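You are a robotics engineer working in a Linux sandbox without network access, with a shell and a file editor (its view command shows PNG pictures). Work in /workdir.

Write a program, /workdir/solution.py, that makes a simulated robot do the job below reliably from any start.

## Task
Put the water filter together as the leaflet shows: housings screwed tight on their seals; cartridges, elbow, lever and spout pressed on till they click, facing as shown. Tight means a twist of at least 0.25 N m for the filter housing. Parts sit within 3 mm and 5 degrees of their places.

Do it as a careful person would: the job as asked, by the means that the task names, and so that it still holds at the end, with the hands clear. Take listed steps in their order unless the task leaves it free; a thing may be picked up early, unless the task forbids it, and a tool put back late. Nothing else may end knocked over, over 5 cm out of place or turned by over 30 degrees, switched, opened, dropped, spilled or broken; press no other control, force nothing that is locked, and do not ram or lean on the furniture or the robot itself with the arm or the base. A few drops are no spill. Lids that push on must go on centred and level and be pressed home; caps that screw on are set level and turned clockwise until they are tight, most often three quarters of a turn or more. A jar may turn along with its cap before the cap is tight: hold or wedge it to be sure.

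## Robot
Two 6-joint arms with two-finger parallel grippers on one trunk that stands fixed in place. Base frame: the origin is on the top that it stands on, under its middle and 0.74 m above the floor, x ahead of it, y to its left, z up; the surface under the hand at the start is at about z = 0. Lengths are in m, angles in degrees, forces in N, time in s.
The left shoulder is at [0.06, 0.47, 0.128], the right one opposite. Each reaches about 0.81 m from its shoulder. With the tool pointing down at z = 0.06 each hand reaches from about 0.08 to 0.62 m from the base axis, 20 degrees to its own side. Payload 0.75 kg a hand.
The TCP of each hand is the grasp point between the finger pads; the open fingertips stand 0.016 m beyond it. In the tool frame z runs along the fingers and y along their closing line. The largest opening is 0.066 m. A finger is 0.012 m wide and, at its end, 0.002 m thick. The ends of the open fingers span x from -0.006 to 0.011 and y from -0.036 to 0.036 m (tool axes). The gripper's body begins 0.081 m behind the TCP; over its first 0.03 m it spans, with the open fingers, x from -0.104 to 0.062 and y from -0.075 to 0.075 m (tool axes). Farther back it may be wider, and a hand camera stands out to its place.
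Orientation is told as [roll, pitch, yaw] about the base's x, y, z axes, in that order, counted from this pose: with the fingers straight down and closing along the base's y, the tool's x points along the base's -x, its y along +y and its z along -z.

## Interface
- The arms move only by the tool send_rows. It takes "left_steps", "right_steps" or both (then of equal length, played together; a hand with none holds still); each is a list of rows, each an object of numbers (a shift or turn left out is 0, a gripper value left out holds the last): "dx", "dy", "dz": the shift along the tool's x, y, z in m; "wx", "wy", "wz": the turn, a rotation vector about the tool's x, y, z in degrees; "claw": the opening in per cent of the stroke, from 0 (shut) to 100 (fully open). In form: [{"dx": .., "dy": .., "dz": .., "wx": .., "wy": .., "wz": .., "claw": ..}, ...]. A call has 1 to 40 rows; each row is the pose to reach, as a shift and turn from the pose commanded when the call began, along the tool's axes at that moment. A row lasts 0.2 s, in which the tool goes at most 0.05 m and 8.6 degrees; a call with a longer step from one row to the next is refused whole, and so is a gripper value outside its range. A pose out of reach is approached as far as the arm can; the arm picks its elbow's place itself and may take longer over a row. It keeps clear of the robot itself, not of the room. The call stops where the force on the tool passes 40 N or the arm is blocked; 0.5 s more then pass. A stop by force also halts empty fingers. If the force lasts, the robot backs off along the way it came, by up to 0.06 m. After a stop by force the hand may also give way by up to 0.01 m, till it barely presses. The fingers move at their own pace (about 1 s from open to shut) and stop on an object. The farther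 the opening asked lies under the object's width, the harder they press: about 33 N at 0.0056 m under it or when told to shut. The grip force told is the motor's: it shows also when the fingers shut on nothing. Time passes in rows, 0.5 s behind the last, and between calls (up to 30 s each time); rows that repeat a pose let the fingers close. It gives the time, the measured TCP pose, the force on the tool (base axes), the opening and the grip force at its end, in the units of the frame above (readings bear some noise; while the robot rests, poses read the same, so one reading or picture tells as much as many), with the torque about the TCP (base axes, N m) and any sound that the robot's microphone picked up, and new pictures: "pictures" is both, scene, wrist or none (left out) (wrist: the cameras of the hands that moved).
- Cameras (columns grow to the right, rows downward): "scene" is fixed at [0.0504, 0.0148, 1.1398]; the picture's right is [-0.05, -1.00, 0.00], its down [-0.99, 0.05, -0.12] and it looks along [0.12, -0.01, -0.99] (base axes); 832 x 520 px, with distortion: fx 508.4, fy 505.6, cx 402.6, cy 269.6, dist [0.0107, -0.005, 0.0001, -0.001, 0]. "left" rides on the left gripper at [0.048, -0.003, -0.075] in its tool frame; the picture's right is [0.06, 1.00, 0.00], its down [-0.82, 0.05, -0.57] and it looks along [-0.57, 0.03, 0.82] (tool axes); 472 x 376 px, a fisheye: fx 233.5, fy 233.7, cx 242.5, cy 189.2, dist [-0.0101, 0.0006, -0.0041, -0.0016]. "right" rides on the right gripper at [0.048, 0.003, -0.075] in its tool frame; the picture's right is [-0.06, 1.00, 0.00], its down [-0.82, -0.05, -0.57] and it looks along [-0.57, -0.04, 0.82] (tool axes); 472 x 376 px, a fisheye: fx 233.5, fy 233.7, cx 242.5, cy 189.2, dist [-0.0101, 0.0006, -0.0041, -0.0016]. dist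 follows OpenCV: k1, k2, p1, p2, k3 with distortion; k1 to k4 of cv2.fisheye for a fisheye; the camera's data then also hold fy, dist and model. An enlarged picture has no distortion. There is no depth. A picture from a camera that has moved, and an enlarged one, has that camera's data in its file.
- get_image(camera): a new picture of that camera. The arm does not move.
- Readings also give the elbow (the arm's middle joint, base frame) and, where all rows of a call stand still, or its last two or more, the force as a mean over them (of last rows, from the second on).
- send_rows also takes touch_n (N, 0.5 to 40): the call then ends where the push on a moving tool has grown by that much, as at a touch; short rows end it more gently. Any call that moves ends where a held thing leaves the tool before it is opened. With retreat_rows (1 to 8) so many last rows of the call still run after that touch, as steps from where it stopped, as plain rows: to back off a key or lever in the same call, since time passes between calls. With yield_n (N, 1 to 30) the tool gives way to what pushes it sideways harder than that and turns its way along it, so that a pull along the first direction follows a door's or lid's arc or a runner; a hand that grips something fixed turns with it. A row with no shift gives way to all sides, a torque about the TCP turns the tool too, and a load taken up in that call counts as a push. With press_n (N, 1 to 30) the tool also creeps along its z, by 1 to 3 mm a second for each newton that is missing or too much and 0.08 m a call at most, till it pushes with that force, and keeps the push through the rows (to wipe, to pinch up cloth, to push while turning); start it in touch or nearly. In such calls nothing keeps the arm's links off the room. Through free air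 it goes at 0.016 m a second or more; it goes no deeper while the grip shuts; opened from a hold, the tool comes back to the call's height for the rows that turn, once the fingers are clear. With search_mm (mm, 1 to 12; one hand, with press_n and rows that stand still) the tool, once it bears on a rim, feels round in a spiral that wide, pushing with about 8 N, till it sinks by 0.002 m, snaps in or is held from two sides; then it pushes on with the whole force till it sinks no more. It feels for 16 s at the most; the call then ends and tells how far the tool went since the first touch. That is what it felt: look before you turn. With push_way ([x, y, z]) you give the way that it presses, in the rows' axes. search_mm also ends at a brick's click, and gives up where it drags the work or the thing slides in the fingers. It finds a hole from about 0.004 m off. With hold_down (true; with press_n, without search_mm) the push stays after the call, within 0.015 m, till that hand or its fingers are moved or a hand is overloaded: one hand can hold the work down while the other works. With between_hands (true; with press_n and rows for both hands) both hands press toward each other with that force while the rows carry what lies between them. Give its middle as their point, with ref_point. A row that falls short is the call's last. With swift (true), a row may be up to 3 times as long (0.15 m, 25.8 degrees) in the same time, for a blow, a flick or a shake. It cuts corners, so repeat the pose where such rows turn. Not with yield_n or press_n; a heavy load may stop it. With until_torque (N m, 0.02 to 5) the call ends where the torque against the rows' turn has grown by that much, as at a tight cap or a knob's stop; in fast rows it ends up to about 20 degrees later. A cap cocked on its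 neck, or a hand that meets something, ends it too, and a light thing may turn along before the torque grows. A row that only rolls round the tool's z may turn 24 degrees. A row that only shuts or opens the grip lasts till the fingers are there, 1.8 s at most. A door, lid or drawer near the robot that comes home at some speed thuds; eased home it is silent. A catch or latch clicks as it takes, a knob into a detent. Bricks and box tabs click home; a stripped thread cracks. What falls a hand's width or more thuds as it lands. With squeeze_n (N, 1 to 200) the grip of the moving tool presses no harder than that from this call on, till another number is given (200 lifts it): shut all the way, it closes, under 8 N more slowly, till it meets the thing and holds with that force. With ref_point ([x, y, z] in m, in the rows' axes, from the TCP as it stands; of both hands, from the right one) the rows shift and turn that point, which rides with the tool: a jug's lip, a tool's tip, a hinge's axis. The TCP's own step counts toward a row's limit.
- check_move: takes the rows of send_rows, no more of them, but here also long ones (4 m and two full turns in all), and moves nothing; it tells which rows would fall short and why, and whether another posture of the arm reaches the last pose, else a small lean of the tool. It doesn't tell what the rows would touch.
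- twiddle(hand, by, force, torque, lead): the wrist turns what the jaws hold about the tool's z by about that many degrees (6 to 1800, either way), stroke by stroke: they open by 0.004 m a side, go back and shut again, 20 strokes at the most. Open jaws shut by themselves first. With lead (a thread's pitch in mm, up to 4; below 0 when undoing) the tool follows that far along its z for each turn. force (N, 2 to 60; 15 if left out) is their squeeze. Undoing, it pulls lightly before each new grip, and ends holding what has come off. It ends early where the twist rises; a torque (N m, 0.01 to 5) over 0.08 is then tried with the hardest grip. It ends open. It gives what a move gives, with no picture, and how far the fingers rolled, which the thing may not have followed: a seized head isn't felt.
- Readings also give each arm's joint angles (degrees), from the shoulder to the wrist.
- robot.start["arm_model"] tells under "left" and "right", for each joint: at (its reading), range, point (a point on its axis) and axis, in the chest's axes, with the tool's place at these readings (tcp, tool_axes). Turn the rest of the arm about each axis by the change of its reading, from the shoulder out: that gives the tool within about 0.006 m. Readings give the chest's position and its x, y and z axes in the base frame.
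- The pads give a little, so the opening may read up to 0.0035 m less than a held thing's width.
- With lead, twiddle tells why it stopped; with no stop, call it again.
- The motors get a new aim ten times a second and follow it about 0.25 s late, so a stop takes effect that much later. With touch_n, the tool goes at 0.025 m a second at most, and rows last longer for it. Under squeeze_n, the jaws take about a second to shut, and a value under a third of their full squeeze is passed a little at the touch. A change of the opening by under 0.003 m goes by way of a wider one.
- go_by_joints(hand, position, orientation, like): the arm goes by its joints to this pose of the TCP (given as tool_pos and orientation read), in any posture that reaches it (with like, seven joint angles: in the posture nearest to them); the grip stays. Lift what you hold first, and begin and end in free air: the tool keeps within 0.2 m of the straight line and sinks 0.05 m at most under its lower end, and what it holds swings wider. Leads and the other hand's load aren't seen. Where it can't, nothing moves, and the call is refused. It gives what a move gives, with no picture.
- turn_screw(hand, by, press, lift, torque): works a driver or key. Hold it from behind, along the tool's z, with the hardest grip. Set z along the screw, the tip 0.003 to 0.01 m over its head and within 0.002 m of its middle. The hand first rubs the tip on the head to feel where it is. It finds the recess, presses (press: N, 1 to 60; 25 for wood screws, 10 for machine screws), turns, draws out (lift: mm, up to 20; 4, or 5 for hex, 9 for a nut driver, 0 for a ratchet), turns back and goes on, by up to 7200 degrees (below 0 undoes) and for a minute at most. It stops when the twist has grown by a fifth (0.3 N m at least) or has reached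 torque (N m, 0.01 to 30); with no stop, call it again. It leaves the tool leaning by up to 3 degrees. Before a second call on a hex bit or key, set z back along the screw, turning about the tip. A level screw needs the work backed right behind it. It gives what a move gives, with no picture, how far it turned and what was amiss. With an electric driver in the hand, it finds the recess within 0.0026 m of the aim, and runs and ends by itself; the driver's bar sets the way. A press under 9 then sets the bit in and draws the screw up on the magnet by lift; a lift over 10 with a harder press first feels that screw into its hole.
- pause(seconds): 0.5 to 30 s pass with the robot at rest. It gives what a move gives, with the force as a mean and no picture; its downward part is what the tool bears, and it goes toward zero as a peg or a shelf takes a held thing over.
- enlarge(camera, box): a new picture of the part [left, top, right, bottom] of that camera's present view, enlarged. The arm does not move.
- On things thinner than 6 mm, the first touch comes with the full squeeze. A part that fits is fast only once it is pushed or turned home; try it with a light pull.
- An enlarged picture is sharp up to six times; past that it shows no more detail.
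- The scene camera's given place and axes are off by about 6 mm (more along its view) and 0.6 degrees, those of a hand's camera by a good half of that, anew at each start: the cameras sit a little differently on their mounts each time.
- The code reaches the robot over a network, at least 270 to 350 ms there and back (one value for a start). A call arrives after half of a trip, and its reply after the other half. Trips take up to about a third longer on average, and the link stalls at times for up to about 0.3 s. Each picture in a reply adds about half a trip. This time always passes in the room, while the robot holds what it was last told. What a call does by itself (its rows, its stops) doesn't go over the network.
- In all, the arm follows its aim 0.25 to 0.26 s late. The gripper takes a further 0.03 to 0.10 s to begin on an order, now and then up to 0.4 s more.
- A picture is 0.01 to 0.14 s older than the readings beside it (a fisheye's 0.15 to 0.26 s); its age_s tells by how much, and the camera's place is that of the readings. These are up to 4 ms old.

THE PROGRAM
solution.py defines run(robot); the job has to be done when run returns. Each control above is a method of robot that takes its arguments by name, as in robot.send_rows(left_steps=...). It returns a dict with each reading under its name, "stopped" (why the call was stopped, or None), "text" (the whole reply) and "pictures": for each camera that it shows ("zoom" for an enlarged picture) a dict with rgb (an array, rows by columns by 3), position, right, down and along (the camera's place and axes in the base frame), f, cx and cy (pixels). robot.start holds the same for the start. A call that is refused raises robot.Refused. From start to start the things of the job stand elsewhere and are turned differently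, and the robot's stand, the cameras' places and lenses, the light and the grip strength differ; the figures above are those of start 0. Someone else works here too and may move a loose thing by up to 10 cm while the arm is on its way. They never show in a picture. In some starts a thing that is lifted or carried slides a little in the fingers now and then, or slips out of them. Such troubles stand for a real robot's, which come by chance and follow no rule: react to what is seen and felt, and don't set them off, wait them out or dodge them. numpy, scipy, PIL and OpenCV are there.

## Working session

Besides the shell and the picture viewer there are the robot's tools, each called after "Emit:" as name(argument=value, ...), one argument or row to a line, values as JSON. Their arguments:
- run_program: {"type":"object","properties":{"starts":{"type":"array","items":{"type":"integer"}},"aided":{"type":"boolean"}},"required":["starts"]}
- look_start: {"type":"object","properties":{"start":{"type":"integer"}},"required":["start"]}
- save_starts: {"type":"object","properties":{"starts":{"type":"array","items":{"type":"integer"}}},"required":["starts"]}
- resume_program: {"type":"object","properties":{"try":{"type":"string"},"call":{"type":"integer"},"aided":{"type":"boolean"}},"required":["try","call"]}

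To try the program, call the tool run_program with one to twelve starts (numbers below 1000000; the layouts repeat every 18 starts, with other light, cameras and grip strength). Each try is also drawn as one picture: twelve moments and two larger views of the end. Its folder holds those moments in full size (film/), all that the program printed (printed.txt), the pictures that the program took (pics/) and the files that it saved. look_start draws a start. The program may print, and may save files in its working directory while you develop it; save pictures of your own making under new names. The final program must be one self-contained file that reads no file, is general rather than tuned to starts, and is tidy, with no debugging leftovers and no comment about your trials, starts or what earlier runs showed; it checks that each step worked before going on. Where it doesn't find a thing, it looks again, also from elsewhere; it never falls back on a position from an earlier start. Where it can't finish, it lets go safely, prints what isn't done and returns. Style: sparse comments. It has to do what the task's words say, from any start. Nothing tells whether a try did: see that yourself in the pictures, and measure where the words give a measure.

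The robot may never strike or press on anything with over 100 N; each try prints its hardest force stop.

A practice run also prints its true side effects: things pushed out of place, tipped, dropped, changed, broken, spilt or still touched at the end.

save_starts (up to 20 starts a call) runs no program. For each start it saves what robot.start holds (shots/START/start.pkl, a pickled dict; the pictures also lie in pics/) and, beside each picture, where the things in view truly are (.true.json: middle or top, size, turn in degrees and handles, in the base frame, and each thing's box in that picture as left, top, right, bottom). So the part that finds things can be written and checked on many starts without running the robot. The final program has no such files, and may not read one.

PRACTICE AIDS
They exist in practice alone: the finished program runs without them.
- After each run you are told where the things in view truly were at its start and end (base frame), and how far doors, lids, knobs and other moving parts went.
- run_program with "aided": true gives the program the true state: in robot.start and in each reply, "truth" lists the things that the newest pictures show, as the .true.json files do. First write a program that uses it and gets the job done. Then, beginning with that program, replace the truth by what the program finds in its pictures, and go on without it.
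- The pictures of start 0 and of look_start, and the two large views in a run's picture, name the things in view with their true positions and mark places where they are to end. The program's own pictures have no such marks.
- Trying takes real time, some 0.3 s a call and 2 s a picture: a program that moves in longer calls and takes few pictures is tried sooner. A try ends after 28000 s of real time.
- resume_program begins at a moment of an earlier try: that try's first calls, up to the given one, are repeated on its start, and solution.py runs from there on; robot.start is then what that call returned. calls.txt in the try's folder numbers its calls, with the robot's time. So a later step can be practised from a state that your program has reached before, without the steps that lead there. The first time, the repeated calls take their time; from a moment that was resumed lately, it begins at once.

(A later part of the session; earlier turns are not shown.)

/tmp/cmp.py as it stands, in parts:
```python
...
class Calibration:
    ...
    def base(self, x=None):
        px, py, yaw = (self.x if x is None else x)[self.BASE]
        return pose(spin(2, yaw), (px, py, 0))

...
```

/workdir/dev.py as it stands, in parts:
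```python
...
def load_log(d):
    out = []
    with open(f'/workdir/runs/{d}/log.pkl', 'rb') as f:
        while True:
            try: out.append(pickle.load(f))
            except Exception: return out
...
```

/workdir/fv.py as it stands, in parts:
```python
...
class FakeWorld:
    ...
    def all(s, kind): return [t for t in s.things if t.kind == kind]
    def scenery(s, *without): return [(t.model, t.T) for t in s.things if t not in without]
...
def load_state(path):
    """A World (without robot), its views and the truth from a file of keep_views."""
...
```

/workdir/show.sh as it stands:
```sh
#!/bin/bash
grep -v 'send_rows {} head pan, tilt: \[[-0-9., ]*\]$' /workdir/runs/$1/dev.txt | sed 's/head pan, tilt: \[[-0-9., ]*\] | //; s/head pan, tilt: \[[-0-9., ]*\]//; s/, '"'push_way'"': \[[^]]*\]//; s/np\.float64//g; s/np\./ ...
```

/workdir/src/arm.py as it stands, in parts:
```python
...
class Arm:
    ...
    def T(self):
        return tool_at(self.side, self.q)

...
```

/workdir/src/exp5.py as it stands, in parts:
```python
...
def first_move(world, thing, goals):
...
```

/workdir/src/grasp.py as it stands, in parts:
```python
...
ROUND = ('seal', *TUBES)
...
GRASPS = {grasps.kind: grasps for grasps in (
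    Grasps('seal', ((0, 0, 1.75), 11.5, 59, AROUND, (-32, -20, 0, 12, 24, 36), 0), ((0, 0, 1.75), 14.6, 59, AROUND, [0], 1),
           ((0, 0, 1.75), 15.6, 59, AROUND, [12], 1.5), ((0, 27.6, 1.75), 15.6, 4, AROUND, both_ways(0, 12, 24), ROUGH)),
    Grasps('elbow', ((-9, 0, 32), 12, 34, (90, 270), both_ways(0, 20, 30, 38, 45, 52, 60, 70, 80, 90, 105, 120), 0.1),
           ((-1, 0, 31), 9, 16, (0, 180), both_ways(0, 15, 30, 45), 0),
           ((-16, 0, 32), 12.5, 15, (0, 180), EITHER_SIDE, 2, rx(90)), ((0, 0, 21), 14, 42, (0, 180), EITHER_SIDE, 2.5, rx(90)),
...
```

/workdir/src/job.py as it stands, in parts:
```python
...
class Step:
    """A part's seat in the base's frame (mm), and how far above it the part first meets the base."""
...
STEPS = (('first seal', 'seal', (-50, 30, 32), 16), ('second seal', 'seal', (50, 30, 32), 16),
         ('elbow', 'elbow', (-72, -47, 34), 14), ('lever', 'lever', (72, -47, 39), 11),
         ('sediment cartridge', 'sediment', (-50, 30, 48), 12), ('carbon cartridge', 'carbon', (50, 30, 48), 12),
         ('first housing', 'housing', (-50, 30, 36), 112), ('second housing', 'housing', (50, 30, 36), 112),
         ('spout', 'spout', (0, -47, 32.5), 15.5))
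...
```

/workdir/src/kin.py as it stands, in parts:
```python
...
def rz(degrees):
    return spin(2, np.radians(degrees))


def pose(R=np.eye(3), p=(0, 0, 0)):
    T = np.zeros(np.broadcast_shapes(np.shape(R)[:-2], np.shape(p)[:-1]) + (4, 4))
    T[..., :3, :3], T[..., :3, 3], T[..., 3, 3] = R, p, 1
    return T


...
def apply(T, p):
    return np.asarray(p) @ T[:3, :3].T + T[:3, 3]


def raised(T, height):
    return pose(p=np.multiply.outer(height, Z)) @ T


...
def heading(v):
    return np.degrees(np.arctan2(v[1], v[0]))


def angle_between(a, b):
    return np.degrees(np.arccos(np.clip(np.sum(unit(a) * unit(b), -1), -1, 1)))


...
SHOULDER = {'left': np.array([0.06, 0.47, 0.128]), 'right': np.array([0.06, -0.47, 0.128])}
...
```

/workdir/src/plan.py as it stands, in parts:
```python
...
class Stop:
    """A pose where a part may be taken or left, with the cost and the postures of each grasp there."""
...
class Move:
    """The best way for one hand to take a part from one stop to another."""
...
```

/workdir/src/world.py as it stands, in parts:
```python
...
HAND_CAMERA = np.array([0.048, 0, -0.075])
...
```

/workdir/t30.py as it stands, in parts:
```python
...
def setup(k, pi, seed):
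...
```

```bash
cd /workdir; ./show.sh 025_start86 | sed -n '/DEVDROP lever/,/FAILED lever/p' | grep -vE 'sweep|review|rank|match' | cut -c1-190 | head -70; cat t30.py
```

```text
[216 472s] DEVDROP lever 5
[217 476s] send_rows {} heard: thud
[218 478s] TROUBLE the lever slipped out of the fingers
[224 488s]   inspect base (True_,(0.88),200,'[-0.5,0.9,0.1] [0.0,0.2,-0.1]')
[245 540s]   inspect lever True est-true [0.6,4.2,-2.9] yaw -167.7/-168 tilt 179.9/180
[246 551s]   natural plan ('right',int64(176),(7.4),True_)
[246 551s] PLAN lever right False 7.41 row 176 lean 20 20 yaw -108
[250 566s]   sight lever 1.0 207 [2.7,-1.2,0.1] [0.9,0.5,0.1] est-true [3.3,3.0,-2.9] yaw -167.5/-168 tilt 178.9/180
[255 572s]   sight lever 0.99 208 [0.2,-0.3,0.6] [-0.1,-0.0,-0.0] est-true [3.5,2.7,-2.3] yaw -167.6/-168 tilt 179.0/180
[256 576s] send_rows {} right hand out of reach,approached as far as the arm can: row 6 (row 6: the arm would meet the robot's body; short by 0.004 m and 0.0 degrees)
[257 577s] send_rows {} right hand out of reach,approached as far as the arm can: row 2 (row 2: the arm would meet the robot's body; short by 0.005 m and 0.0 degrees)
[258 578s] send_rows {} right hand out of reach,approached as far as the arm can: row 2 (row 2: the arm would meet the robot's body; short by 0.005 m and 0.0 degrees)
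[259 579s] send_rows {} right hand out of reach,approached as far as the arm can: row 2 (row 2: the arm would meet the robot's body; short by 0.003 m and 0.0 degrees)
[260 581s] send_rows {} right hand out of reach,approached as far as the arm can: row 2 (row 2: the arm would meet the robot's body; short by 0.004 m and 0.0 degrees)
[261 582s]   width 6.8
[277 613s]   inspect lever True est-true [1.4,5.2,-2.1] yaw 177.4/177 tilt 179.4/180
[277 613s] PLAN lever left False 9.13 row 155 lean 40 40 yaw -29
[281 631s]   sight lever 0.86 206 [-2.4,-1.4,0.0] [-0.2,-0.2,-0.7] est-true [-1.1,3.9,-2.0] yaw 176.7/177 tilt 179.5/180
[286 638s]   sight lever 0.84 212 [0.3,0.2,-0.2] [-0.0,-0.2,0.1] est-true [-0.8,4.0,-2.2] yaw 176.8/177 tilt 179.7/180
[292 648s]   width 21.0
[312 696s]   inspect lever True est-true [-1.6,2.5,-3.5] yaw -100.9/-101 tilt 179.8/180
[312 696s] PLAN lever left False 6.27 row 158 lean 0 0 yaw 174
[316 711s]   sight lever 1.0 212 [2.8,0.9,-0.1] [-0.6,0.1,-0.1] est-true [1.1,3.4,-3.6] yaw -101.0/-101 tilt 179.6/180
[322 720s]   sight lever 1.0 207 [-0.1,-0.2,0.5] [0.0,0.1,-0.0] est-true [1.0,3.3,-3.2] yaw -101.0/-101 tilt 179.7/180
[324 724s]   width 21.1
[340 761s]   inspect lever True est-true [0.5,2.4,-1.6] yaw 97.2/97 tilt 179.4/180
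[340 761s] PLAN lever left False 4.76 row 137 lean 30 30 yaw 5
[344 775s]   sight lever 0.99 217 [0.3,-0.6,-0.6] [-0.3,0.1,-0.2] est-true [0.7,1.8,-2.1] yaw 96.9/97 tilt 179.2/180
[350 782s]   sight lever 0.99 224 [-0.1,-0.1,0.1] [0.0,-0.4,-0.1] est-true [0.7,1.7,-2.1] yaw 96.8/97 tilt 179.4/180
[355 792s]   width 49.5
[375 833s]   inspect lever True est-true [0.8,3.3,-2.8] yaw -69.0/-69 tilt 179.5/180
[375 833s] PLAN lever left False 6.2 row 158 lean 0 0 yaw -106
[378 845s]   sight lever 0.96 212 [1.0,1.1,-0.6] [-0.7,-0.4,0.2] est-true [1.7,4.4,-3.3] yaw -68.8/-69 tilt 179.7/180
[382 850s]   sight lever 0.97 208 [-0.2,0.2,0.1] [-0.0,0.0,0.0] est-true [1.6,4.6,-3.2] yaw -68.8/-69 tilt 179.7/180
[384 855s]   width 20.9
[391 874s] TROUBLE the lever does not come to lie in a useful way
[397 884s]   inspect base (True_,(0.92),246,'[-0.1,0.1,-0.2] [-0.0,0.1,-0.1]')
[417 922s]   inspect lever True est-true [0.4,2.6,-2.3] yaw 179.1/179 tilt 179.7/180
[427 947s]   inspect spout True est-true [0.9,4.0,-2.2] yaw -87.5/-88 tilt 0.8/2
[428 958s] PLAN lever left False 5.28 row 138 lean 30 30 yaw -98
[431 969s]   sight lever 0.95 205 [-0.7,0.0,0.0] [-0.2,0.4,0.1] est-true [-0.3,2.6,-2.2] yaw 179.2/179 tilt 179.3/180
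[435 974s]   sight lever 0.92 202 [0.2,-0.1,0.3] [-1.5,-3.0,-0.6] est-true [-0.1,2.5,-1.9] yaw 178.6/179 tilt 176.9/180
[437 979s]   width 49.7
[453 1010s]   inspect lever True est-true [0.2,1.9,-2.8] yaw -171.6/-172 tilt 179.5/180
[453 1010s] PLAN lever left False 6.29 row 178 lean 0 0 yaw 63
[456 1024s]   sight lever 0.96 220 [0.6,0.1,-0.7] [-0.1,0.3,0.0] est-true [0.7,2.0,-3.5] yaw -171.6/-172 tilt 179.2/180
[461 1030s]   sight lever 0.98 216 [-0.2,-0.1,0.2] [0.1,-0.2,-0.1] est-true [0.6,1.9,-3.3] yaw -171.7/-172 tilt 179.4/180
[464 1036s]   width 6.7
[480 1074s]   inspect lever True est-true [-0.4,2.8,-2.7] yaw -10.9/-11 tilt 179.8/180
[480 1074s] PLAN lever left False 13.29 row 86 lean 45 45 yaw -161
[484 1090s]   sight lever 0.92 218 [2.4,-0.1,0.5] [0.3,1.2,0.2] est-true [2.0,2.7,-2.2] yaw -10.7/-11 tilt 178.7/180
[490 1097s]   sight lever 0.21 215 [6.7,12.0,3.0] [0.9,2.4,-0.3] est-true [-48.0,13.7,-2.2] yaw -10.7/-5 tilt 178.7/180
[490 1097s] TROUBLE the lever is not where it was
[496 1110s]   inspect base (True_,(0.87),210,'[-0.4,0.8,-0.2] [-0.1,0.1,0.0]')
[516 1149s]   inspect lever True est-true [1.3,2.3,-3.1] yaw -5.2/-5 tilt 179.0/180
[517 1159s] PLAN lever left False 6.16 row 179 lean 1 0 yaw 53
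[520 1168s]   sight lever 0.91 220 [-0.5,-1.2,-0.9] [1.0,0.2,-0.1] est-true [0.8,1.1,-3.8] yaw -5.3/-5 tilt 178.3/180
[525 1175s]   sight lever 0.98 178 [-0.2,0.2,1.0] [0.5,0.3,-0.1] est-true [0.6,1.3,-2.9] yaw -5.4/-5 tilt 177.8/180
[528 1181s]   width 6.6
[544 1215s]   inspect lever True est-true [-0.4,2.5,-1.3] yaw -20.9/-21 tilt 179.8/180
[544 1215s] PLAN lever left False 4.34 row 136 lean 30 30 yaw -73
[548 1231s]   sight lever 0.91 210 [-0.9,0.1,-1.2] [0.5,0.4,0.0] est-true [-1.3,2.6,-2.4] yaw -20.9/-21 tilt 179.3/180
[552 1236s]   sight lever 0.91 223 [0.4,0.3,0.7] [-2.3,-3.6,0.8] est-true [-1.0,2.9,-1.7] yaw -20.1/-21 tilt 176.5/180
[554 1241s]   width 49.6
[571 1280s]   inspect lever True est-true [0.3,4.1,-1.4] yaw -147.9/-148 tilt 179.6/180
[571 1280s] PLAN lever left False 6.55 row 132 lean 45 45 yaw 30
[574 1293s]   sight lever 0.96 209 [-0.6,0.2,-1.5] [0.6,-0.8,-0.4] est-true [-0.3,4.3,-2.8] yaw -148.3/-148 tilt 178.6/180
[578 1298s]   sight lever 0.86 207 [0.2,0.1,0.1] [-0.4,0.1,0.2] est-true [-0.0,4.4,-2.7] yaw -148.2/-148 tilt 178.9/180
[584 1308s] send_rows {} stopped in row 1 (left hand): the force on the tool passed its limit at 52 N (the readings are from after the stop); the commanded pose is now the measured one
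[584 1308s] TROUBLE the left arm was stopped in row 1 (left hand): the force on the tool passed its limit at 52 N (the readings are from after the stop); the commanded pose is now the measur
# planning coverage: parts in all poses at random places near obstacles
import fv, dev, sys
from fv import *
from multiprocessing import Pool
fv.VERBOSE = False
FS = [sorted(glob.glob(f'runs/022_start{r}/hand*'))[0] for r in (38, 40, 41, 42, 43, 44, 45, 46, 47, 48, 53)]
def setup(k, pi, seed):
    rng = np.random.default_rng(seed)
    w, _, e = load_state(FS[seed % len(FS)])
    for a in w.arms.values(): a.held = None
    steps = [Step(*s) for s in STEPS]
    for s in steps[:k]:
        t = [t for t in w.all(s.kind) if t.seat is None][0]; t.seat = s.seat
    step = steps[k]; th = [t for t in w.all(step.kind) if t.seat is None][0]
    scene = [(ROBOT_STAND, pose()), *w.scenery(th)]; base = w.calibration.base()
    while True:
        T = pose(rz(rng.uniform(0, 360)), rng.uniform([0.03, -0.4, 0], [0.58, 0.45, 0])) @ (RESTS[step.kind] + FALLEN[step.kind])[pi]
        if np.linalg.norm(T[:2, 3] - base[:2, 3]) > rng.uniform(0.15, 0.45): continue
        for lift in (0, 0.0045, 0.0325):
            b = skin_balls(th.model, raised(T, lift))[:, :3]; d = distances(b, scene, np.full(len(b), 0.05)).min()
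            if d > 0.0002: break
        if 0.0002 < d < 0.03 and (lift == 0 or distances(apply(T, th.model.middle)[None] * [1, 1, 0] + [0, 0, lift - 0.002], scene, [0.01])[0] < 0): break
    th.T = raised(T, lift)
    return w, step, th, lift
def one(job):
    k, pi, seed = job
    w, step, th, lift = setup(*job); t0 = time.process_time()
    seat = raised(w.calibration.base() @ step.seat, 0.005 * (step.kind == 'seal')); yaws = (0,) if step.kind in ROUND else range(-180, 180, 30)
    st = Stop(w, th, th.T, rough=True); can = any(np.isfinite(st.cost[s]).any() for s in SHOULDER)
    goals = [Stop(w, th, seat @ pose(rz(a)), step.entry + 0.02, (1.5 + abs(a) / 180) * (a != 0)) for a in yaws]
    m = first_move(w, th, goals) if can else None
    return k, pi, can, m is not None, m and m.end in goals, m and m.cost, time.process_time() - t0, seed, lift
if __name__ == '__main__':
    ks = [int(a) for a in sys.argv[1].split(',')]
    jobs = [(k, pi, seed) for k in ks for pi in range(len(RESTS[STEPS[k][1]] + FALLEN[STEPS[k][1]])) for seed in range(int(sys.argv[2]))]
    rs = Pool(2).map(one, jobs, 1)
    for key in sorted({r[:2] for r in rs}):
        q = [r for r in rs if r[:2] == key]
        print(STEPS[key[0]][0], key[1], 'n', len(q), 'graspable', sum(r[2] for r in q), 'plan', sum(r[3] for r in q), 'direct', sum(bool(r[4]) for r in q), 'cost', np.round(np.percentile([r[5] for r in q if r[3]] or [0], [50, 90]), 1), 'cpu %.1f' % np.mean([r[6] for r in q]), 'no grasp', [r[7] for r in q if not r[2]], 'no plan', [r[7] for r in q if r[2] and not r[3]])
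```

```bash
cd /workdir; cp -r src old/src_025; cat > t42.py <<'E'
# number of moves till the goal, replanning after each
import t30, sys
from t30 import *
def seq(job):
    w, step, th, lift = setup(*job); out = []
    seat = raised(w.calibration.base() @ step.seat, 0.005 * (step.kind == 'seal')); yaws = (0,) if step.kind in ROUND else range(-180, 180, 30)
    if not hasattr(th, 'waypoints'): th.waypoints = []
    for n in range(8):
        goals = [Stop(w, th, seat @ pose(rz(a)), step.entry + 0.02, (1.5 + abs(a) / 180) * (a != 0)) for a in yaws]
        m = first_move(w, th, goals)
        if not m: return job, 'none', out
        out.append('%d/%.1f/%.0f' % (m.row, m.cost, angle_between(m.end.T[:3, 2], Z)))
        if m.end in goals: return job, n + 1, out
        th.T = pose(p=w.rng.normal(size=3) * [0.002, 0.002, 0]) @ m.end.T @ pose(rz(w.rng.normal() * 2))
    return job, 'loop', out
if __name__ == '__main__':
    for r in Pool(2).imap(seq, [(int(sys.argv[1]), int(sys.argv[2]), s) for s in range(int(sys.argv[3]))]): print(*r, flush=True)
E
cat dev.py | head -20; time OMP_NUM_THREADS=1 python t42.py 3 3 10
```

```text
import json, pickle, glob, sys, os, time
ALL = 'kin cam solid parts fit calib arm grasp world plan find job'
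for f in os.environ.get('MODS', ALL).split():
    if os.path.exists(f'/workdir/src/{f}.py'): exec(compile(open(f'/workdir/src/{f}.py').read(), f'/workdir/src/{f}.py', 'exec'))
exec(open('/workdir/src/devlib.py').read())
def shot(i): return pickle.load(open(f'/workdir/shots/{i}/start.pkl', 'rb'))
def truth(i):
    th = {}
    for c in ['scene', 'left', 'right']:
        for t in json.load(open(f'/workdir/shots/{i}/pics/000_{c}.true.json'))['things']:
            th[(t['name'], tuple(t['centre']))] = t
    return list(th.values())
def load_log(d):
    out = []
    with open(f'/workdir/runs/{d}/log.pkl', 'rb') as f:
        while True:
            try: out.append(pickle.load(f))
            except Exception: return out
def load_pic(d, p):
    return dict(p, rgb=cv2.imread(f'/workdir/runs/{d}/' + p['file'])[..., ::-1].copy())
(3, 3, 0) 3 ['158/6.1/180', '132/5.3/90', '98/6.0/0']
(3, 3, 1) 5 ['80/6.0/180', '81/5.1/180', '135/6.0/90', '127/3.6/90', '123/5.7/0']
(3, 3, 2) 3 ['85/6.8/90', '127/3.9/90', '123/2.6/0']
(3, 3, 3) none []
(3, 3, 4) none []
(3, 3, 5) 2 ['132/6.9/90', '116/4.0/0']
(3, 3, 6) 3 ['80/5.5/180', '86/5.6/90', '120/7.3/0']
(3, 3, 7) 5 ['179/6.3/180', '135/5.1/90', '127/4.6/90', '119/4.7/0', '59/1.0/0']
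(3, 3, 8) 3 ['81/5.6/180', '135/5.5/90', '123/3.4/0']
(3, 3, 9) 3 ['137/4.8/180', '85/6.1/90', '123/2.9/0']
real	1m0.514s
user	1m52.414s
sys	0m0.378s
```

```bash
cd /workdir; cat > t43.py <<'E'
import dev, glob, numpy as np
from dev import *
allf=[]
for d in sorted(glob.glob('runs/02[2-9]_start*')):
    L=load_log(d[5:])
    for i,r in enumerate(L):
        if r['call']!='send_rows': continue
        side='left' if 'left_steps' in r['args'] else 'right'
        if r.get('stopped') and 'force' in r['stopped']:
            print(d,i,r['stopped'][:90])
            for q in L[i-4:i+1]:
                if q['call']=='send_rows' and side+'_steps' in q['args']:
                    rows=q['args'][side+'_steps']; print('    n',len(rows),'F',q[side+'_wrist_force'],'z',q[side+'_tool_pos'][2],'last',{k:round(v,4) for k,v in rows[-1].items() if k in('dx','dy','dz','claw')})
        allf.append(r[side+'_wrist_force'][2])
print(np.percentile(allf,[0.1,1,50,90,99,99.5,99.9,100]))
E
python t43.py
```

```text
runs/022_start37 356 stopped in row 5 (right hand): the force on the tool passed its limit at 40 N (the reading
    n 6 F [0.9, 3.7, 22.9] z 0.058 last {'dx': -0.0079, 'dy': -0.0032, 'dz': 0.006}
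    n 5 F [0.4, 2.3, 20.7] z 0.0579 last {'dx': -0.0051, 'dy': -0.0016, 'dz': 0.0054}
    n 4 F [-8.4, -11.0, 19.5] z 0.058 last {'dx': 0.0, 'dy': -0.0017, 'dz': 0.0035}
    n 6 F [4.6, 6.6, 34.0] z 0.0578 last {'dx': -0.0101, 'dy': -0.0016, 'dz': 0.0072}
    n 5 F [0.1, 0.9, 3.3] z 0.0582 last {'dx': -0.0051, 'dy': -0.0017, 'dz': 0.0054}
runs/022_start44 138 stopped in row 3 (left hand): the force on the tool passed its limit at 48 N (the readings
    n 1 F [0.8, 0.3, 4.8] z 0.0544 last {'claw': 100.0}
    n 6 F [-3.9, 1.0, 33.8] z 0.0291 last {'dx': 0.0017, 'dy': 0.0002, 'dz': 0.0295}
    n 3 F [-5.0, 4.0, 20.2] z 0.0293 last {'dx': 0.0004, 'dy': -0.0012, 'dz': 0.0026}
runs/022_start53 121 stopped in row 3 (left hand): the force on the tool passed its limit at 43 N (the readings
    n 7 F [-0.5, -1.1, 29.1] z 0.0286 last {'dx': -0.0014, 'dy': 0.0018, 'dz': 0.0294}
    n 3 F [-5.0, 0.9, 35.7] z 0.0285 last {'dx': 0.0007, 'dy': -0.0013, 'dz': 0.0021}
    n 3 F [-0.6, 0.8, 7.0] z 0.0288 last {'dx': -0.0001, 'dy': -0.0013, 'dz': 0.002}
runs/023_start17 167 stopped in row 6 (left hand): the force on the tool passed its limit at 42 N (the readings
    n 3 F [-2.4, -3.8, 1.3] z 0.0315 last {'dx': 0.0032, 'dy': -0.0021, 'dz': 0.0013}
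    n 1 F [-3.1, -4.3, 1.5] z 0.0316 last {'claw': 84.8485}
    n 6 F [-1.7, 0.4, 1.9] z 0.0136 last {'dx': -0.0035, 'dy': 0.0005, 'dz': 0.0291}
runs/024_start74 279 stopped in row 1 (left hand): the force on the tool passed its limit at 41 N (the readings
    n 5 F [7.2, -11.5, 3.6] z 0.0623 last {'dx': -0.0005, 'dy': 0.0049, 'dz': 0.005}
    n 9 F [-0.2, 4.6, 27.4] z 0.0615 last {'dx': -0.0074, 'dy': 0.0034, 'dz': 0.0235}
    n 5 F [1.0, 4.2, 25.8] z 0.0505 last {'dx': -0.0021, 'dy': 0.0, 'dz': 0.0078}
    n 5 F [2.9, 3.1, 39.8] z 0.0504 last {'dx': -0.0022, 'dy': -0.0002, 'dz': 0.0057}
    n 1 F [-0.7, 2.9, 2.1] z 0.0512 last {'claw': 100.0}
runs/024_start74 699 stopped in row 3 (left hand): the force on the tool passed its limit at 43 N (the readings
    n 1 F [-2.8, 2.6, 1.9] z 0.0435 last {'claw': 84.8485}
    n 6 F [4.8, -7.6, 27.6] z 0.0249 last {'dx': 0.0007, 'dy': -0.0025, 'dz': 0.0291}
    n 3 F [-0.3, -1.7, 4.5] z 0.025 last {'dx': 0.0005, 'dy': 0.0008, 'dz': 0.0067}
runs/024_start80 315 stopped in row 3 (left hand): the force on the tool passed its limit at 46 N (the readings
    n 7 F [-10.5, 12.1, 12.1] z 0.0367 last {'dx': -0.0025, 'dy': 0.0025, 'dz': 0.0308}
    n 3 F [-11.6, 19.9, 13.7] z 0.0365 last {'dx': -0.0001, 'dy': -0.0025, 'dz': 0.0012}
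    n 3 F [-14.5, 17.7, 19.5] z 0.0366 last {'dx': 0.0, 'dy': -0.0017, 'dz': 0.0012}
    n 3 F [-13.8, 22.2, 20.6] z 0.0365 last {'dx': 0.0008, 'dy': -0.0019, 'dz': 0.0008}
    n 3 F [-2.6, 3.7, 3.2] z 0.0369 last {'dx': 0.0004, 'dy': -0.0019, 'dz': 0.0009}
runs/025_start84 977 stopped in row 3 (right hand): the force on the tool passed its limit at 50 N (the reading
    n 3 F [-2.8, -7.0, -0.8] z 0.0435 last {'dx': 0.0006, 'dy': 0.0024, 'dz': 0.0004}
    n 6 F [-10.4, -2.9, 24.3] z 0.0206 last {'dx': -0.0009, 'dy': 0.0021, 'dz': 0.0309}
    n 3 F [-0.8, -0.2, 5.2] z 0.0214 last {'dx': -0.0001, 'dy': 0.0009, 'dz': 0.0034}
runs/025_start86 584 stopped in row 1 (left hand): the force on the tool passed its limit at 52 N (the readings
    n 3 F [8.5, 7.3, 24.3] z 0.0211 last {'dx': -0.0003, 'dy': 0.001, 'dz': 0.0012}
    n 3 F [13.7, 10.0, 23.0] z 0.0212 last {'dx': -0.0004, 'dy': 0.0012, 'dz': 0.0011}
    n 3 F [16.6, 12.5, 26.3] z 0.0212 last {'dx': -0.0005, 'dy': 0.0013, 'dz': 0.0011}
    n 3 F [17.0, 14.3, 32.5] z 0.021 last {'dx': -0.0005, 'dy': 0.0013, 'dz': 0.0011}
    n 1 F [-2.4, 1.8, -1.1] z 0.021 last {'claw': 0.0}
runs/025_start90 409 stopped in row 3 (left hand): the force on the tool passed its limit at 42 N (the readings
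    n 7 F [2.7, 6.7, 14.7] z 0.0173 last {'dx': -0.0009, 'dy': 0.0022, 'dz': 0.0338}
    n 3 F [-0.5, 14.8, 21.9] z 0.0171 last {'dx': 0.0004, 'dy': -0.0017, 'dz': 0.0025}
    n 3 F [0.8, 20.1, 26.6] z 0.0173 last {'dx': 0.0011, 'dy': -0.0003, 'dz': 0.0028}
    n 3 F [-2.6, 5.5, 6.3] z 0.0173 last {'dx': 0.0009, 'dy': 0.0023, 'dz': 0.0042}
runs/025_start90 465 stopped in row 3 (left hand): the force on the tool passed its limit at 45 N (the readings
    n 6 F [-9.6, -5.3, 14.7] z 0.0138 last {'dx': -0.0014, 'dy': 0.0002, 'dz': 0.0292}
    n 3 F [-18.7, -7.7, 25.5] z 0.0137 last {'dx': 0.0014, 'dy': 0.0002, 'dz': 0.0039}
    n 3 F [0.1, 2.2, 1.9] z 0.0138 last {'dx': 0.0016, 'dy': 0.0002, 'dz': 0.0039}
[-12.8    -10.5      1.4      8.      15.4     17.3     22.9899  39.8   ]
```

```bash
cd /workdir; for d in runs/02[2-5]_start*; do n=$(basename $d); ./show.sh $n | grep -E 'PLAN|STROKE|measure|check (el|le|sp)|TROUBLE|press|sight|width' | grep -B12 'faces the wrong way' | sed "s/^/$n /" | cut -c1-175; done; echo; for d in runs/02[2-5]_start*; do n=$(basename $d); ./show.sh $n | awk -v n=$n '/PLAN/{k=$4} /STROKE/{s=$6} /PLAN/{s=""} /press/{p=1} /check (el|le|sp)/{if(p&&s!="")print n,k,"stroke",s,"->",$9; p=0}'; done
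```

```text
023_start70 [616 1257s]   sight housing 0.95 324 [0.1,-0.2,-0.4] [-0.1,0.0,0.1] est-true [4.7,-2.8,-0.0] yaw 42.5/-39 tilt 0.3/0
023_start70 [621 1266s]   width 38.6
023_start70 [626 1290s]   width 38.2
023_start70 [627 1294s] send_rows {'until_torque': 0.35} stopped in row 12 (left hand): the torque grew by the amount asked; the commanded pose is now the measured one
023_start70 [634 1303s] PLAN spout right True 0.25 row 7 lean 2 0 yaw 0
023_start70 [638 1313s]   sight spout 0.94 223 [2.4,-0.4,-2.6] [0.5,0.1,-1.2] est-true [8.0,-2.7,-4.0] yaw -90.8/-90 tilt 2.2/2
023_start70 [643 1320s]   sight spout 0.95 224 [-0.3,0.0,0.8] [0.0,0.2,0.3] est-true [7.7,-2.7,-3.3] yaw -90.5/-90 tilt 2.0/2
023_start70 [646 1326s]   width 8.8
023_start70 [653 1340s]   measure 7 ['0.78/162','0.57/133'] -1 1 [1.5,-1.3,1.6] [0.3,1.0,0.6] est-true [3.2,-4.4,-1.5] yaw 38.6/38 tilt 0.9/0
023_start70 [662 1354s]   measure 7 ['0.60/136','0.80/158'] 1 1 [-0.7,0.3,0.1] [0.1,0.3,0.5] est-true [3.1,-4.1,-2.0] yaw 38.5/38 tilt 0.4/0
023_start70 [669 1373s]   press 2 [0.3,0.6,0.0] [-0.1,-0.2,-0.2] F [3,8,15] T [-0.4,0.05,0.0] ['snap']
023_start70 [675 1378s]   check spout ['0.49/200','0.90/242'] -0.9 tilt 0.3 yaw -6.8 TRUE mid [-0.1,-74.8,117.0] yaw -1 tilt 0
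023_start70 [675 1378s] TROUBLE the spout faces the wrong way
024_start80 [862 1804s]   measure [-0.8,-1.0,3.7] [-0.8,0.2,4.4] est-true [-10.8,4.5,-0.1] yaw 73.3/74 tilt 2.2/2
024_start80 [871 1818s]   measure [-0.1,-0.9,0.4] [-0.6,-0.1,0.8] est-true [-10.4,5.2,0.5] yaw 68.7/69 tilt 0.8/1
024_start80 [884 1840s]   check spout 3.9 tilt 2.4 yaw 28.9 TRUE mid [14.7,-73.7,117.0] yaw 30 tilt 2
024_start80 [884 1840s] STROKE left 44 -29 1.7
024_start80 [888 1856s]   sight spout 0.73 392 [-4.0,-3.3,0.6] [1.1,1.7,1.3] est-true [-13.8,3.7,1.1] yaw 68.7/68 tilt 4.2/2
024_start80 [892 1861s]   sight spout 0.73 369 [-0.3,0.3,-0.8] [0.1,-0.2,1.8] est-true [-14.1,4.0,0.4] yaw 70.4/68 tilt 4.1/2
024_start80 [894 1866s]   width 8.9
024_start80 [896 1873s]   press 2 [0.7,-0.1,3.5] [0.0,-0.2,0.0] F [7,-9,4] T [0.31,0.25,0.0] []
024_start80 [897 1875s]   press 5 [1.6,-1.2,2.5] [-0.5,-0.4,-0.1] F [-2,2,11] T [0.11,-0.18,0.02] []
024_start80 [898 1877s]   press 8 [-1.8,2.2,1.8] [0.3,0.2,-0.0] F [-4,9,9] T [-0.12,-0.16,-0.03] ['snap']
024_start80 [902 1881s]   check spout 1.2 tilt 0.3 yaw 31.0 TRUE mid [14.4,-70.9,117.0] yaw 30 tilt 0
024_start80 [905 1890s]   check spout 0.5 tilt 0.2 yaw 30.8 TRUE mid [14.4,-70.9,117.0] yaw 30 tilt 0
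024_start80 [905 1890s] TROUBLE the spout faces the wrong way
025_start85 [927 1901s]   sight housing 0.86 277 [-0.0,-0.1,0.4] [-0.0,-0.1,-0.5] est-true [3.4,0.1,0.3] yaw -6.6/-9 tilt 0.1/0
025_start85 [930 1908s]   width 38.4
025_start85 [931 1916s] send_rows {'until_torque': 0.35} stopped in row 26 (left hand): the torque grew by the amount asked; the commanded pose is now the measured one
025_start85 [937 1924s] PLAN spout right True 0.86 row 62 lean 23 24 yaw 0
025_start85 [942 1937s]   sight spout 0.78 370 [-0.3,2.3,-0.3] [-0.4,-0.3,0.1] est-true [1.6,3.1,-1.5] yaw -92.9/-93 tilt 2.2/2
025_start85 [950 1948s]   sight spout 0.74 259 [-2.4,3.5,0.6] [3.0,1.2,2.0] est-true [-0.8,6.6,-0.9] yaw -90.9/-93 tilt 2.7/2
025_start85 [954 1956s]   width 8.8
025_start85 [961 1968s]   measure [3.4,-12.8,2.8] [-7.3,-2.5,-3.0] est-true [-0.9,-5.3,-0.7] yaw -99.1/-122 tilt 8.2/5
025_start85 [970 1982s]   measure [-2.0,0.4,0.5] [2.5,2.5,-6.2] est-true [1.3,-6.2,0.5] yaw -102.4/-119 tilt 3.7/3
025_start85 [975 1999s]   press 2 [1.3,0.4,1.5] [0.5,-0.2,-0.0] F [8,11,16] T [-0.41,0.14,0.08] ['snap']
025_start85 [981 2003s]   check spout 0.5 tilt 0.3 yaw -17.3 TRUE mid [-8.7,-73.0,117.0] yaw -18 tilt 0
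025_start85 [985 2019s]   check spout 0.2 tilt 0.4 yaw -17.7 TRUE mid [-8.7,-73.0,117.0] yaw -18 tilt 0
025_start85 [985 2019s] TROUBLE the spout faces the wrong way
025_start87 [269 570s]   sight elbow 0.99 232 [0.1,-0.2,0.2] [-0.2,-0.0,0.1] est-true [-6.8,0.4,-1.0] yaw -66.2/-66 tilt 89.5/90
025_start87 [271 574s]   width 32.9
025_start87 [278 588s]   measure [1.3,-0.0,-3.6] [3.2,3.6,1.8] est-true [-5.8,-0.0,0.4] yaw 61.3/61 tilt 4.9/5
025_start87 [287 600s]   measure [0.6,-0.3,0.3] [-0.1,-0.4,-0.1] est-true [-5.9,0.5,-0.1] yaw 60.1/59 tilt 1.0/1
025_start87 [296 613s]   check elbow 1.5 tilt 0.3 yaw -114.6 TRUE mid [-69.0,-38.0,56.0] yaw -115 tilt 0
025_start87 [296 613s] STROKE left 53 115 1.5
025_start87 [301 625s]   sight elbow 0.9 122 [-0.4,-0.4,0.1] [-0.3,-0.2,-0.2] est-true [-6.3,0.4,0.6] yaw 64.9/65 tilt 0.2/0
025_start87 [307 633s]   sight elbow 0.95 110 [-0.0,0.0,0.1] [-0.1,-0.1,0.1] est-true [-6.3,0.4,0.7] yaw 65.1/65 tilt 0.3/0
025_start87 [309 637s]   width 14.5
025_start87 [312 651s]   press 2 [0.9,-0.2,0.3] [-0.2,-0.3,-0.4] F [-6,8,4] T [0.04,-0.04,-0.08] ['snap']
025_start87 [316 656s]   check elbow 0.0 tilt 0.0 yaw -7.6 TRUE mid [-81.0,-45.0,55.0] yaw -8 tilt 0
025_start87 [319 663s]   check elbow -0.2 tilt 0.2 yaw -7.1 TRUE mid [-81.0,-45.0,55.0] yaw -8 tilt 0
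025_start87 [319 663s] TROUBLE the elbow faces the wrong way
025_start90 [890 1977s]   measure [2.2,3.3,-0.5] [0.7,-0.9,-6.8] est-true [-0.1,2.3,-1.0] yaw 27.6/28 tilt 0.6/1
025_start90 [899 1992s]   measure [-0.9,1.8,0.8] [1.2,0.6,-0.5] est-true [0.2,3.2,-0.7] yaw 33.8/34 tilt 1.5/1
025_start90 [910 2012s]   measure [1.0,-2.4,-0.6] [-1.1,-0.6,-0.8] est-true [-0.1,1.8,-0.9] yaw 33.6/33 tilt 1.7/2
025_start90 [918 2024s]   measure [-0.6,0.1,0.9] [0.1,0.3,0.0] est-true [0.8,1.8,-1.3] yaw 34.5/34 tilt 0.4/0
025_start90 [926 2038s]   check spout 1.7 tilt 2.0 yaw -59.8 TRUE mid [-26.4,-62.3,117.0] yaw -59 tilt 3
025_start90 [926 2038s] STROKE left 40 60 1.7
025_start90 [931 2057s]   sight spout 0.7 385 [-0.3,-0.3,0.8] [1.3,0.4,-0.0] est-true [-0.1,2.8,-0.7] yaw 34.7/35 tilt 3.3/3
025_start90 [936 2063s]   sight spout 0.69 382 [-0.2,1.5,0.1] [1.1,0.3,-0.1] est-true [-0.3,4.1,-0.5] yaw 34.6/35 tilt 4.4/3
025_start90 [939 2070s]   width 8.8
025_start90 [941 2078s]   press 2 [1.4,0.8,2.0] [-0.1,-0.2,0.5] F [8,-12,8] T [0.35,0.32,-0.02] ['snap']
025_start90 [945 2083s]   check spout 0.3 tilt 0.5 yaw -9.3 TRUE mid [-4.2,-73.9,117.0] yaw -9 tilt 0
025_start90 [948 2092s]   check spout 0.6 tilt 0.1 yaw -9.2 TRUE mid [-4.2,-73.9,117.0] yaw -9 tilt 0
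025_start90 [948 2092s] TROUBLE the spout faces the wrong way

022_start37 lever stroke 0 -> yaw
022_start40 elbow stroke -59 -> yaw
022_start42 elbow stroke -60 -> yaw
022_start47 elbow stroke 150 -> yaw
022_start48 elbow stroke -150 -> yaw
023_start57 elbow stroke -61 -> yaw
023_start63 spout stroke 0 -> yaw
023_start65 elbow stroke 27 -> yaw
023_start65 spout stroke 91 -> yaw
023_start67 elbow stroke -59 -> yaw
023_start70 elbow stroke 62 -> yaw
024_start72 elbow stroke 58 -> 1.7
024_start74 spout stroke 59 -> -1.6
024_start76 elbow stroke 89 -> 1.0
024_start78 elbow stroke -57 -> 3.2
024_start78 lever stroke 55 -> -0.2
024_start80 spout stroke -29 -> 31.0
024_start82 spout stroke 90 -> 3.4
025_start84 elbow stroke -60 -> 0.1
025_start84 spout stroke 60 -> -1.3
025_start85 elbow stroke -93 -> 0.9
025_start87 elbow stroke 115 -> -7.6
025_start87 spout stroke 31 -> -1.1
025_start90 spout stroke 60 -> -9.3
```

```bash
cd /workdir; cat > t44.py <<'E'
import fv, dev, sys
from fv import *
from multiprocessing import Pool
fv.VERBOSE = False
def one(d):
    fs = sorted(glob.glob(d + '/hand*.pkl'))
    if not fs: return
    w, _, e = load_state(fs[0])
    for a in w.arms.values(): a.held = None
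    steps = [Step(*s) for s in STEPS]
    try:
        for s in steps[:8]: [t for t in w.all(s.kind) if t.seat is None][0].seat = s.seat
        th, = w.all('spout')
    except Exception: return
    step = steps[8]; seat = w.calibration.base() @ step.seat; w.scenery()
    g = GRASPS['spout']; cam = apply(g.G[:, 0], HAND_CAMERA); top = g.point[:, 2] == 0.112
    az = (heading(g.G[:, 0, :3, 1]) - 90) % 360
    groups = {'toward': top & (abs(az - 90) < 20), 'away': top & (abs(az - 270) < 20), 'skew': top & (abs(az - 90) > 20) & (abs(az - 270) > 20), 'side': ~top}
    out = []
    st = Stop(w, th, th.T); goals = [Stop(w, th, seat @ pose(rz(a)), step.entry + 0.02, 0) for a in (0,)]
    keep = {s: st.cost[s].copy() for s in SHOULDER}
    for k, m in groups.items():
        for s in SHOULDER: st.cost[s] = np.where(m[:, None], keep[s], np.inf)
        mv = Move(th, st, goals[0]); out.append('%s %.1f/%s' % (k, mv.cost, getattr(mv, 'row', '-')))
    return d[5:], round(heading(seat[:, 0])), out
if __name__ == '__main__':
    for r in Pool(2).imap(one, sorted(glob.glob('runs/02[235]_start*'))):
        if r: print(*r, flush=True)
E
OMP_NUM_THREADS=1 python t44.py | sort -k2,2n; sed -n 1,200p src/kin.py | grep -n -E 'LIMIT|RANGE|def ' 
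```

```text
18:def unit(v):
22:def ramp(x, lo, hi):
26:def rot(v):
30:def rotvec(R):
34:def spin(axis, angle):
43:def rx(degrees):
47:def ry(degrees):
51:def rz(degrees):
55:def pose(R=np.eye(3), p=(0, 0, 0)):
61:def inv(T):
65:def apply(T, p):
69:def raised(T, height):
73:def backed(T, distance):
77:def nudged(T, x, about):
82:def gap(T, start, about):
87:def heading(v):
91:def angle_between(a, b):
95:def spread(shift, turn, R=np.eye(3), arm=np.zeros(3)):
106:LIMITS = np.array([[-130, -95, 26, -162, -80, -166], [130, 63, 165, 162, 118, 166]])
111:def chain(side, q):
121:def tool_at(side, q):
125:def jacobian(side, q, about):
131:def postures(side, T):
145:def posture_near(side, T, like):
151:def strain(q):
154:    room = np.minimum(d - LIMITS[0], LIMITS[1] - d)
159:def straight(side, q, T, about=None):multiprocessing.pool.RemoteTraceback: 
"""
Traceback (most recent call last):
  File "/workdir/t44.py", line 16, in one
    g = GRASPS['spout']; cam = apply(g.G[:, 0], HAND_CAMERA); top = g.point[:, 2] == 0.112
                               ~~~~~^^^^^^^^^^^^^^^^^^^^^^^^
  File "/workdir/src/kin.py", line 66, in apply
    return np.asarray(p) @ T[:3, :3].T + T[:3, 3]
           ~~~~~~~~~~~~~~~~~~~~~~~~~~~~^~~~~~~~~~
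ValueError: operands could not be broadcast together with shapes (4,3) (3,4) 
"""

The above exception was the direct cause of the following exception:

Traceback (most recent call last):
  File "/workdir/t44.py", line 27, in <module>
    for r in Pool(2).imap(one, sorted(glob.glob('runs/02[235]_start*'))):
             ~~~~~~~~~~~~^^^^^^^^^^^^^^^^^^^^^^^^^^^^^^^^^^^^^^^^^^^^^^^
ValueError: operands could not be broadcast together with shapes (4,3) (3,4) 
```

```bash
cd /workdir; sed -i 's/cam = apply(g.G\[:, 0\], HAND_CAMERA); //' t44.py; OMP_NUM_THREADS=1 python t44.py | sort -k2,2n
```

```text
multiprocessing.pool.RemoteTraceback: 
"""
Traceback (most recent call last):
  File "/workdir/t44.py", line 18, in one
    groups = {'toward': top & (abs(az - 90) < 20), 'away': top & (abs(az - 270) < 20), 'skew': top & (abs(az - 90) > 20) & (abs(az - 270) > 20), 'side': ~top}
                        ~~~~^~~~~~~~~~~~~~~~~~~~~
ValueError: operands could not be broadcast together with shapes (456,) (3,) 
"""

The above exception was the direct cause of the following exception:

Traceback (most recent call last):
  File "/workdir/t44.py", line 27, in <module>
    for r in Pool(2).imap(one, sorted(glob.glob('runs/02[235]_start*'))):
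             ~~~~~~~~~~~~^^^^^^^^^^^^^^^^^^^^^^^^^^^^^^^^^^^^^^^^^^^^^^^
ValueError: operands could not be broadcast together with shapes (456,) (3,) 
```

```bash
cd /workdir; sed -i 's/heading(g.G\[:, 0, :3, 1\])/heading(g.G[:, 0, :3, 1].T)/' t44.py; OMP_NUM_THREADS=1 python t44.py | sort -k2,2n
```

```text
022_start48 -97 ['toward 0.2/7', 'away 0.4/17', 'skew 0.6/16', 'side 2.8/178']
025_start84 -97 ['toward 0.2/7', 'away 0.5/17', 'skew 0.6/16', 'side 2.8/178']
025_start85 -96 ['toward 1.0/55', 'away 2.7/115', 'skew 0.8/62', 'side 3.0/178']
023_start67 -95 ['toward 1.0/55', 'away 2.7/115', 'skew 0.8/62', 'side 3.1/178']
022_start40 -92 ['toward 0.2/5', 'away 0.2/17', 'skew 0.6/16', 'side 3.2/178']
023_start57 -92 ['toward 0.2/5', 'away 1.0/17', 'skew 0.7/16', 'side 3.2/178']
022_start41 -90 ['toward 0.8/55', 'away inf/-', 'skew 1.0/62', 'side 2.9/178']
022_start42 -86 ['toward 0.3/5', 'away 0.8/17', 'skew 0.7/16', 'side 2.5/179']
023_start68 -75 ['toward 0.4/5', 'away 0.6/17', 'skew 0.9/16', 'side 2.8/179']
025_start86 -75 ['toward 0.5/5', 'away 0.6/17', 'skew 1.0/16', 'side 2.7/179']
022_start53 -63 ['toward 0.1/7', 'away 0.7/17', 'skew 0.6/16', 'side 2.5/179']
023_start17 -63 ['toward 0.1/7', 'away 0.7/17', 'skew 0.6/16', 'side 2.5/179']
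023_start71 -63 ['toward 0.1/7', 'away 0.7/17', 'skew 0.6/16', 'side 2.5/179']
025_start89 -63 ['toward 0.1/7', 'away 0.7/17', 'skew 0.6/16', 'side 2.5/179']
022_start37 -48 ['toward inf/-', 'away inf/-', 'skew inf/-', 'side inf/-']
023_start55 -48 ['toward 0.6/54', 'away 2.4/113', 'skew inf/-', 'side 2.4/178']
025_start91 -48 ['toward 0.6/54', 'away 2.4/113', 'skew inf/-', 'side 2.2/178']
022_start38 2 ['toward 0.6/29', 'away 2.7/114', 'skew inf/-', 'side 3.0/366']
022_start46 7 ['toward 1.0/78', 'away 2.8/114', 'skew inf/-', 'side 2.7/170']
022_start44 38 ['toward 1.1/53', 'away 2.8/113', 'skew 3.8/106', 'side 3.5/198']
023_start70 38 ['toward 0.2/7', 'away 2.6/137', 'skew 2.3/45', 'side 3.1/366']
025_start88 38 ['toward 0.2/7', 'away 2.6/137', 'skew 2.2/45', 'side 3.1/366']
023_start54 94 ['toward 3.7/127', 'away inf/-', 'skew 3.0/128', 'side 3.1/366']
025_start90 94 ['toward 3.7/127', 'away inf/-', 'skew 3.1/128', 'side 3.1/366']
022_start45 110 ['toward 2.6/127', 'away 1.8/42', 'skew 3.1/128', 'side 2.9/366']
023_start63 110 ['toward 2.6/127', 'away 1.9/42', 'skew 3.2/128', 'side 2.9/366']
023_start9 110 ['toward 2.6/127', 'away 1.8/42', 'skew 3.2/128', 'side 2.9/366']
022_start43 114 ['toward 1.2/6', 'away 0.6/17', 'skew 0.8/16', 'side 2.9/366']
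022_start47 175 ['toward inf/-', 'away inf/-', 'skew inf/-', 'side inf/-']
023_start65 175 ['toward inf/-', 'away inf/-', 'skew inf/-', 'side inf/-']
023_start69 179 ['toward 4.0/102', 'away inf/-', 'skew 3.2/99', 'side inf/-']
025_start87 179 ['toward 4.3/102', 'away inf/-', 'skew 3.3/99', 'side inf/-']
```

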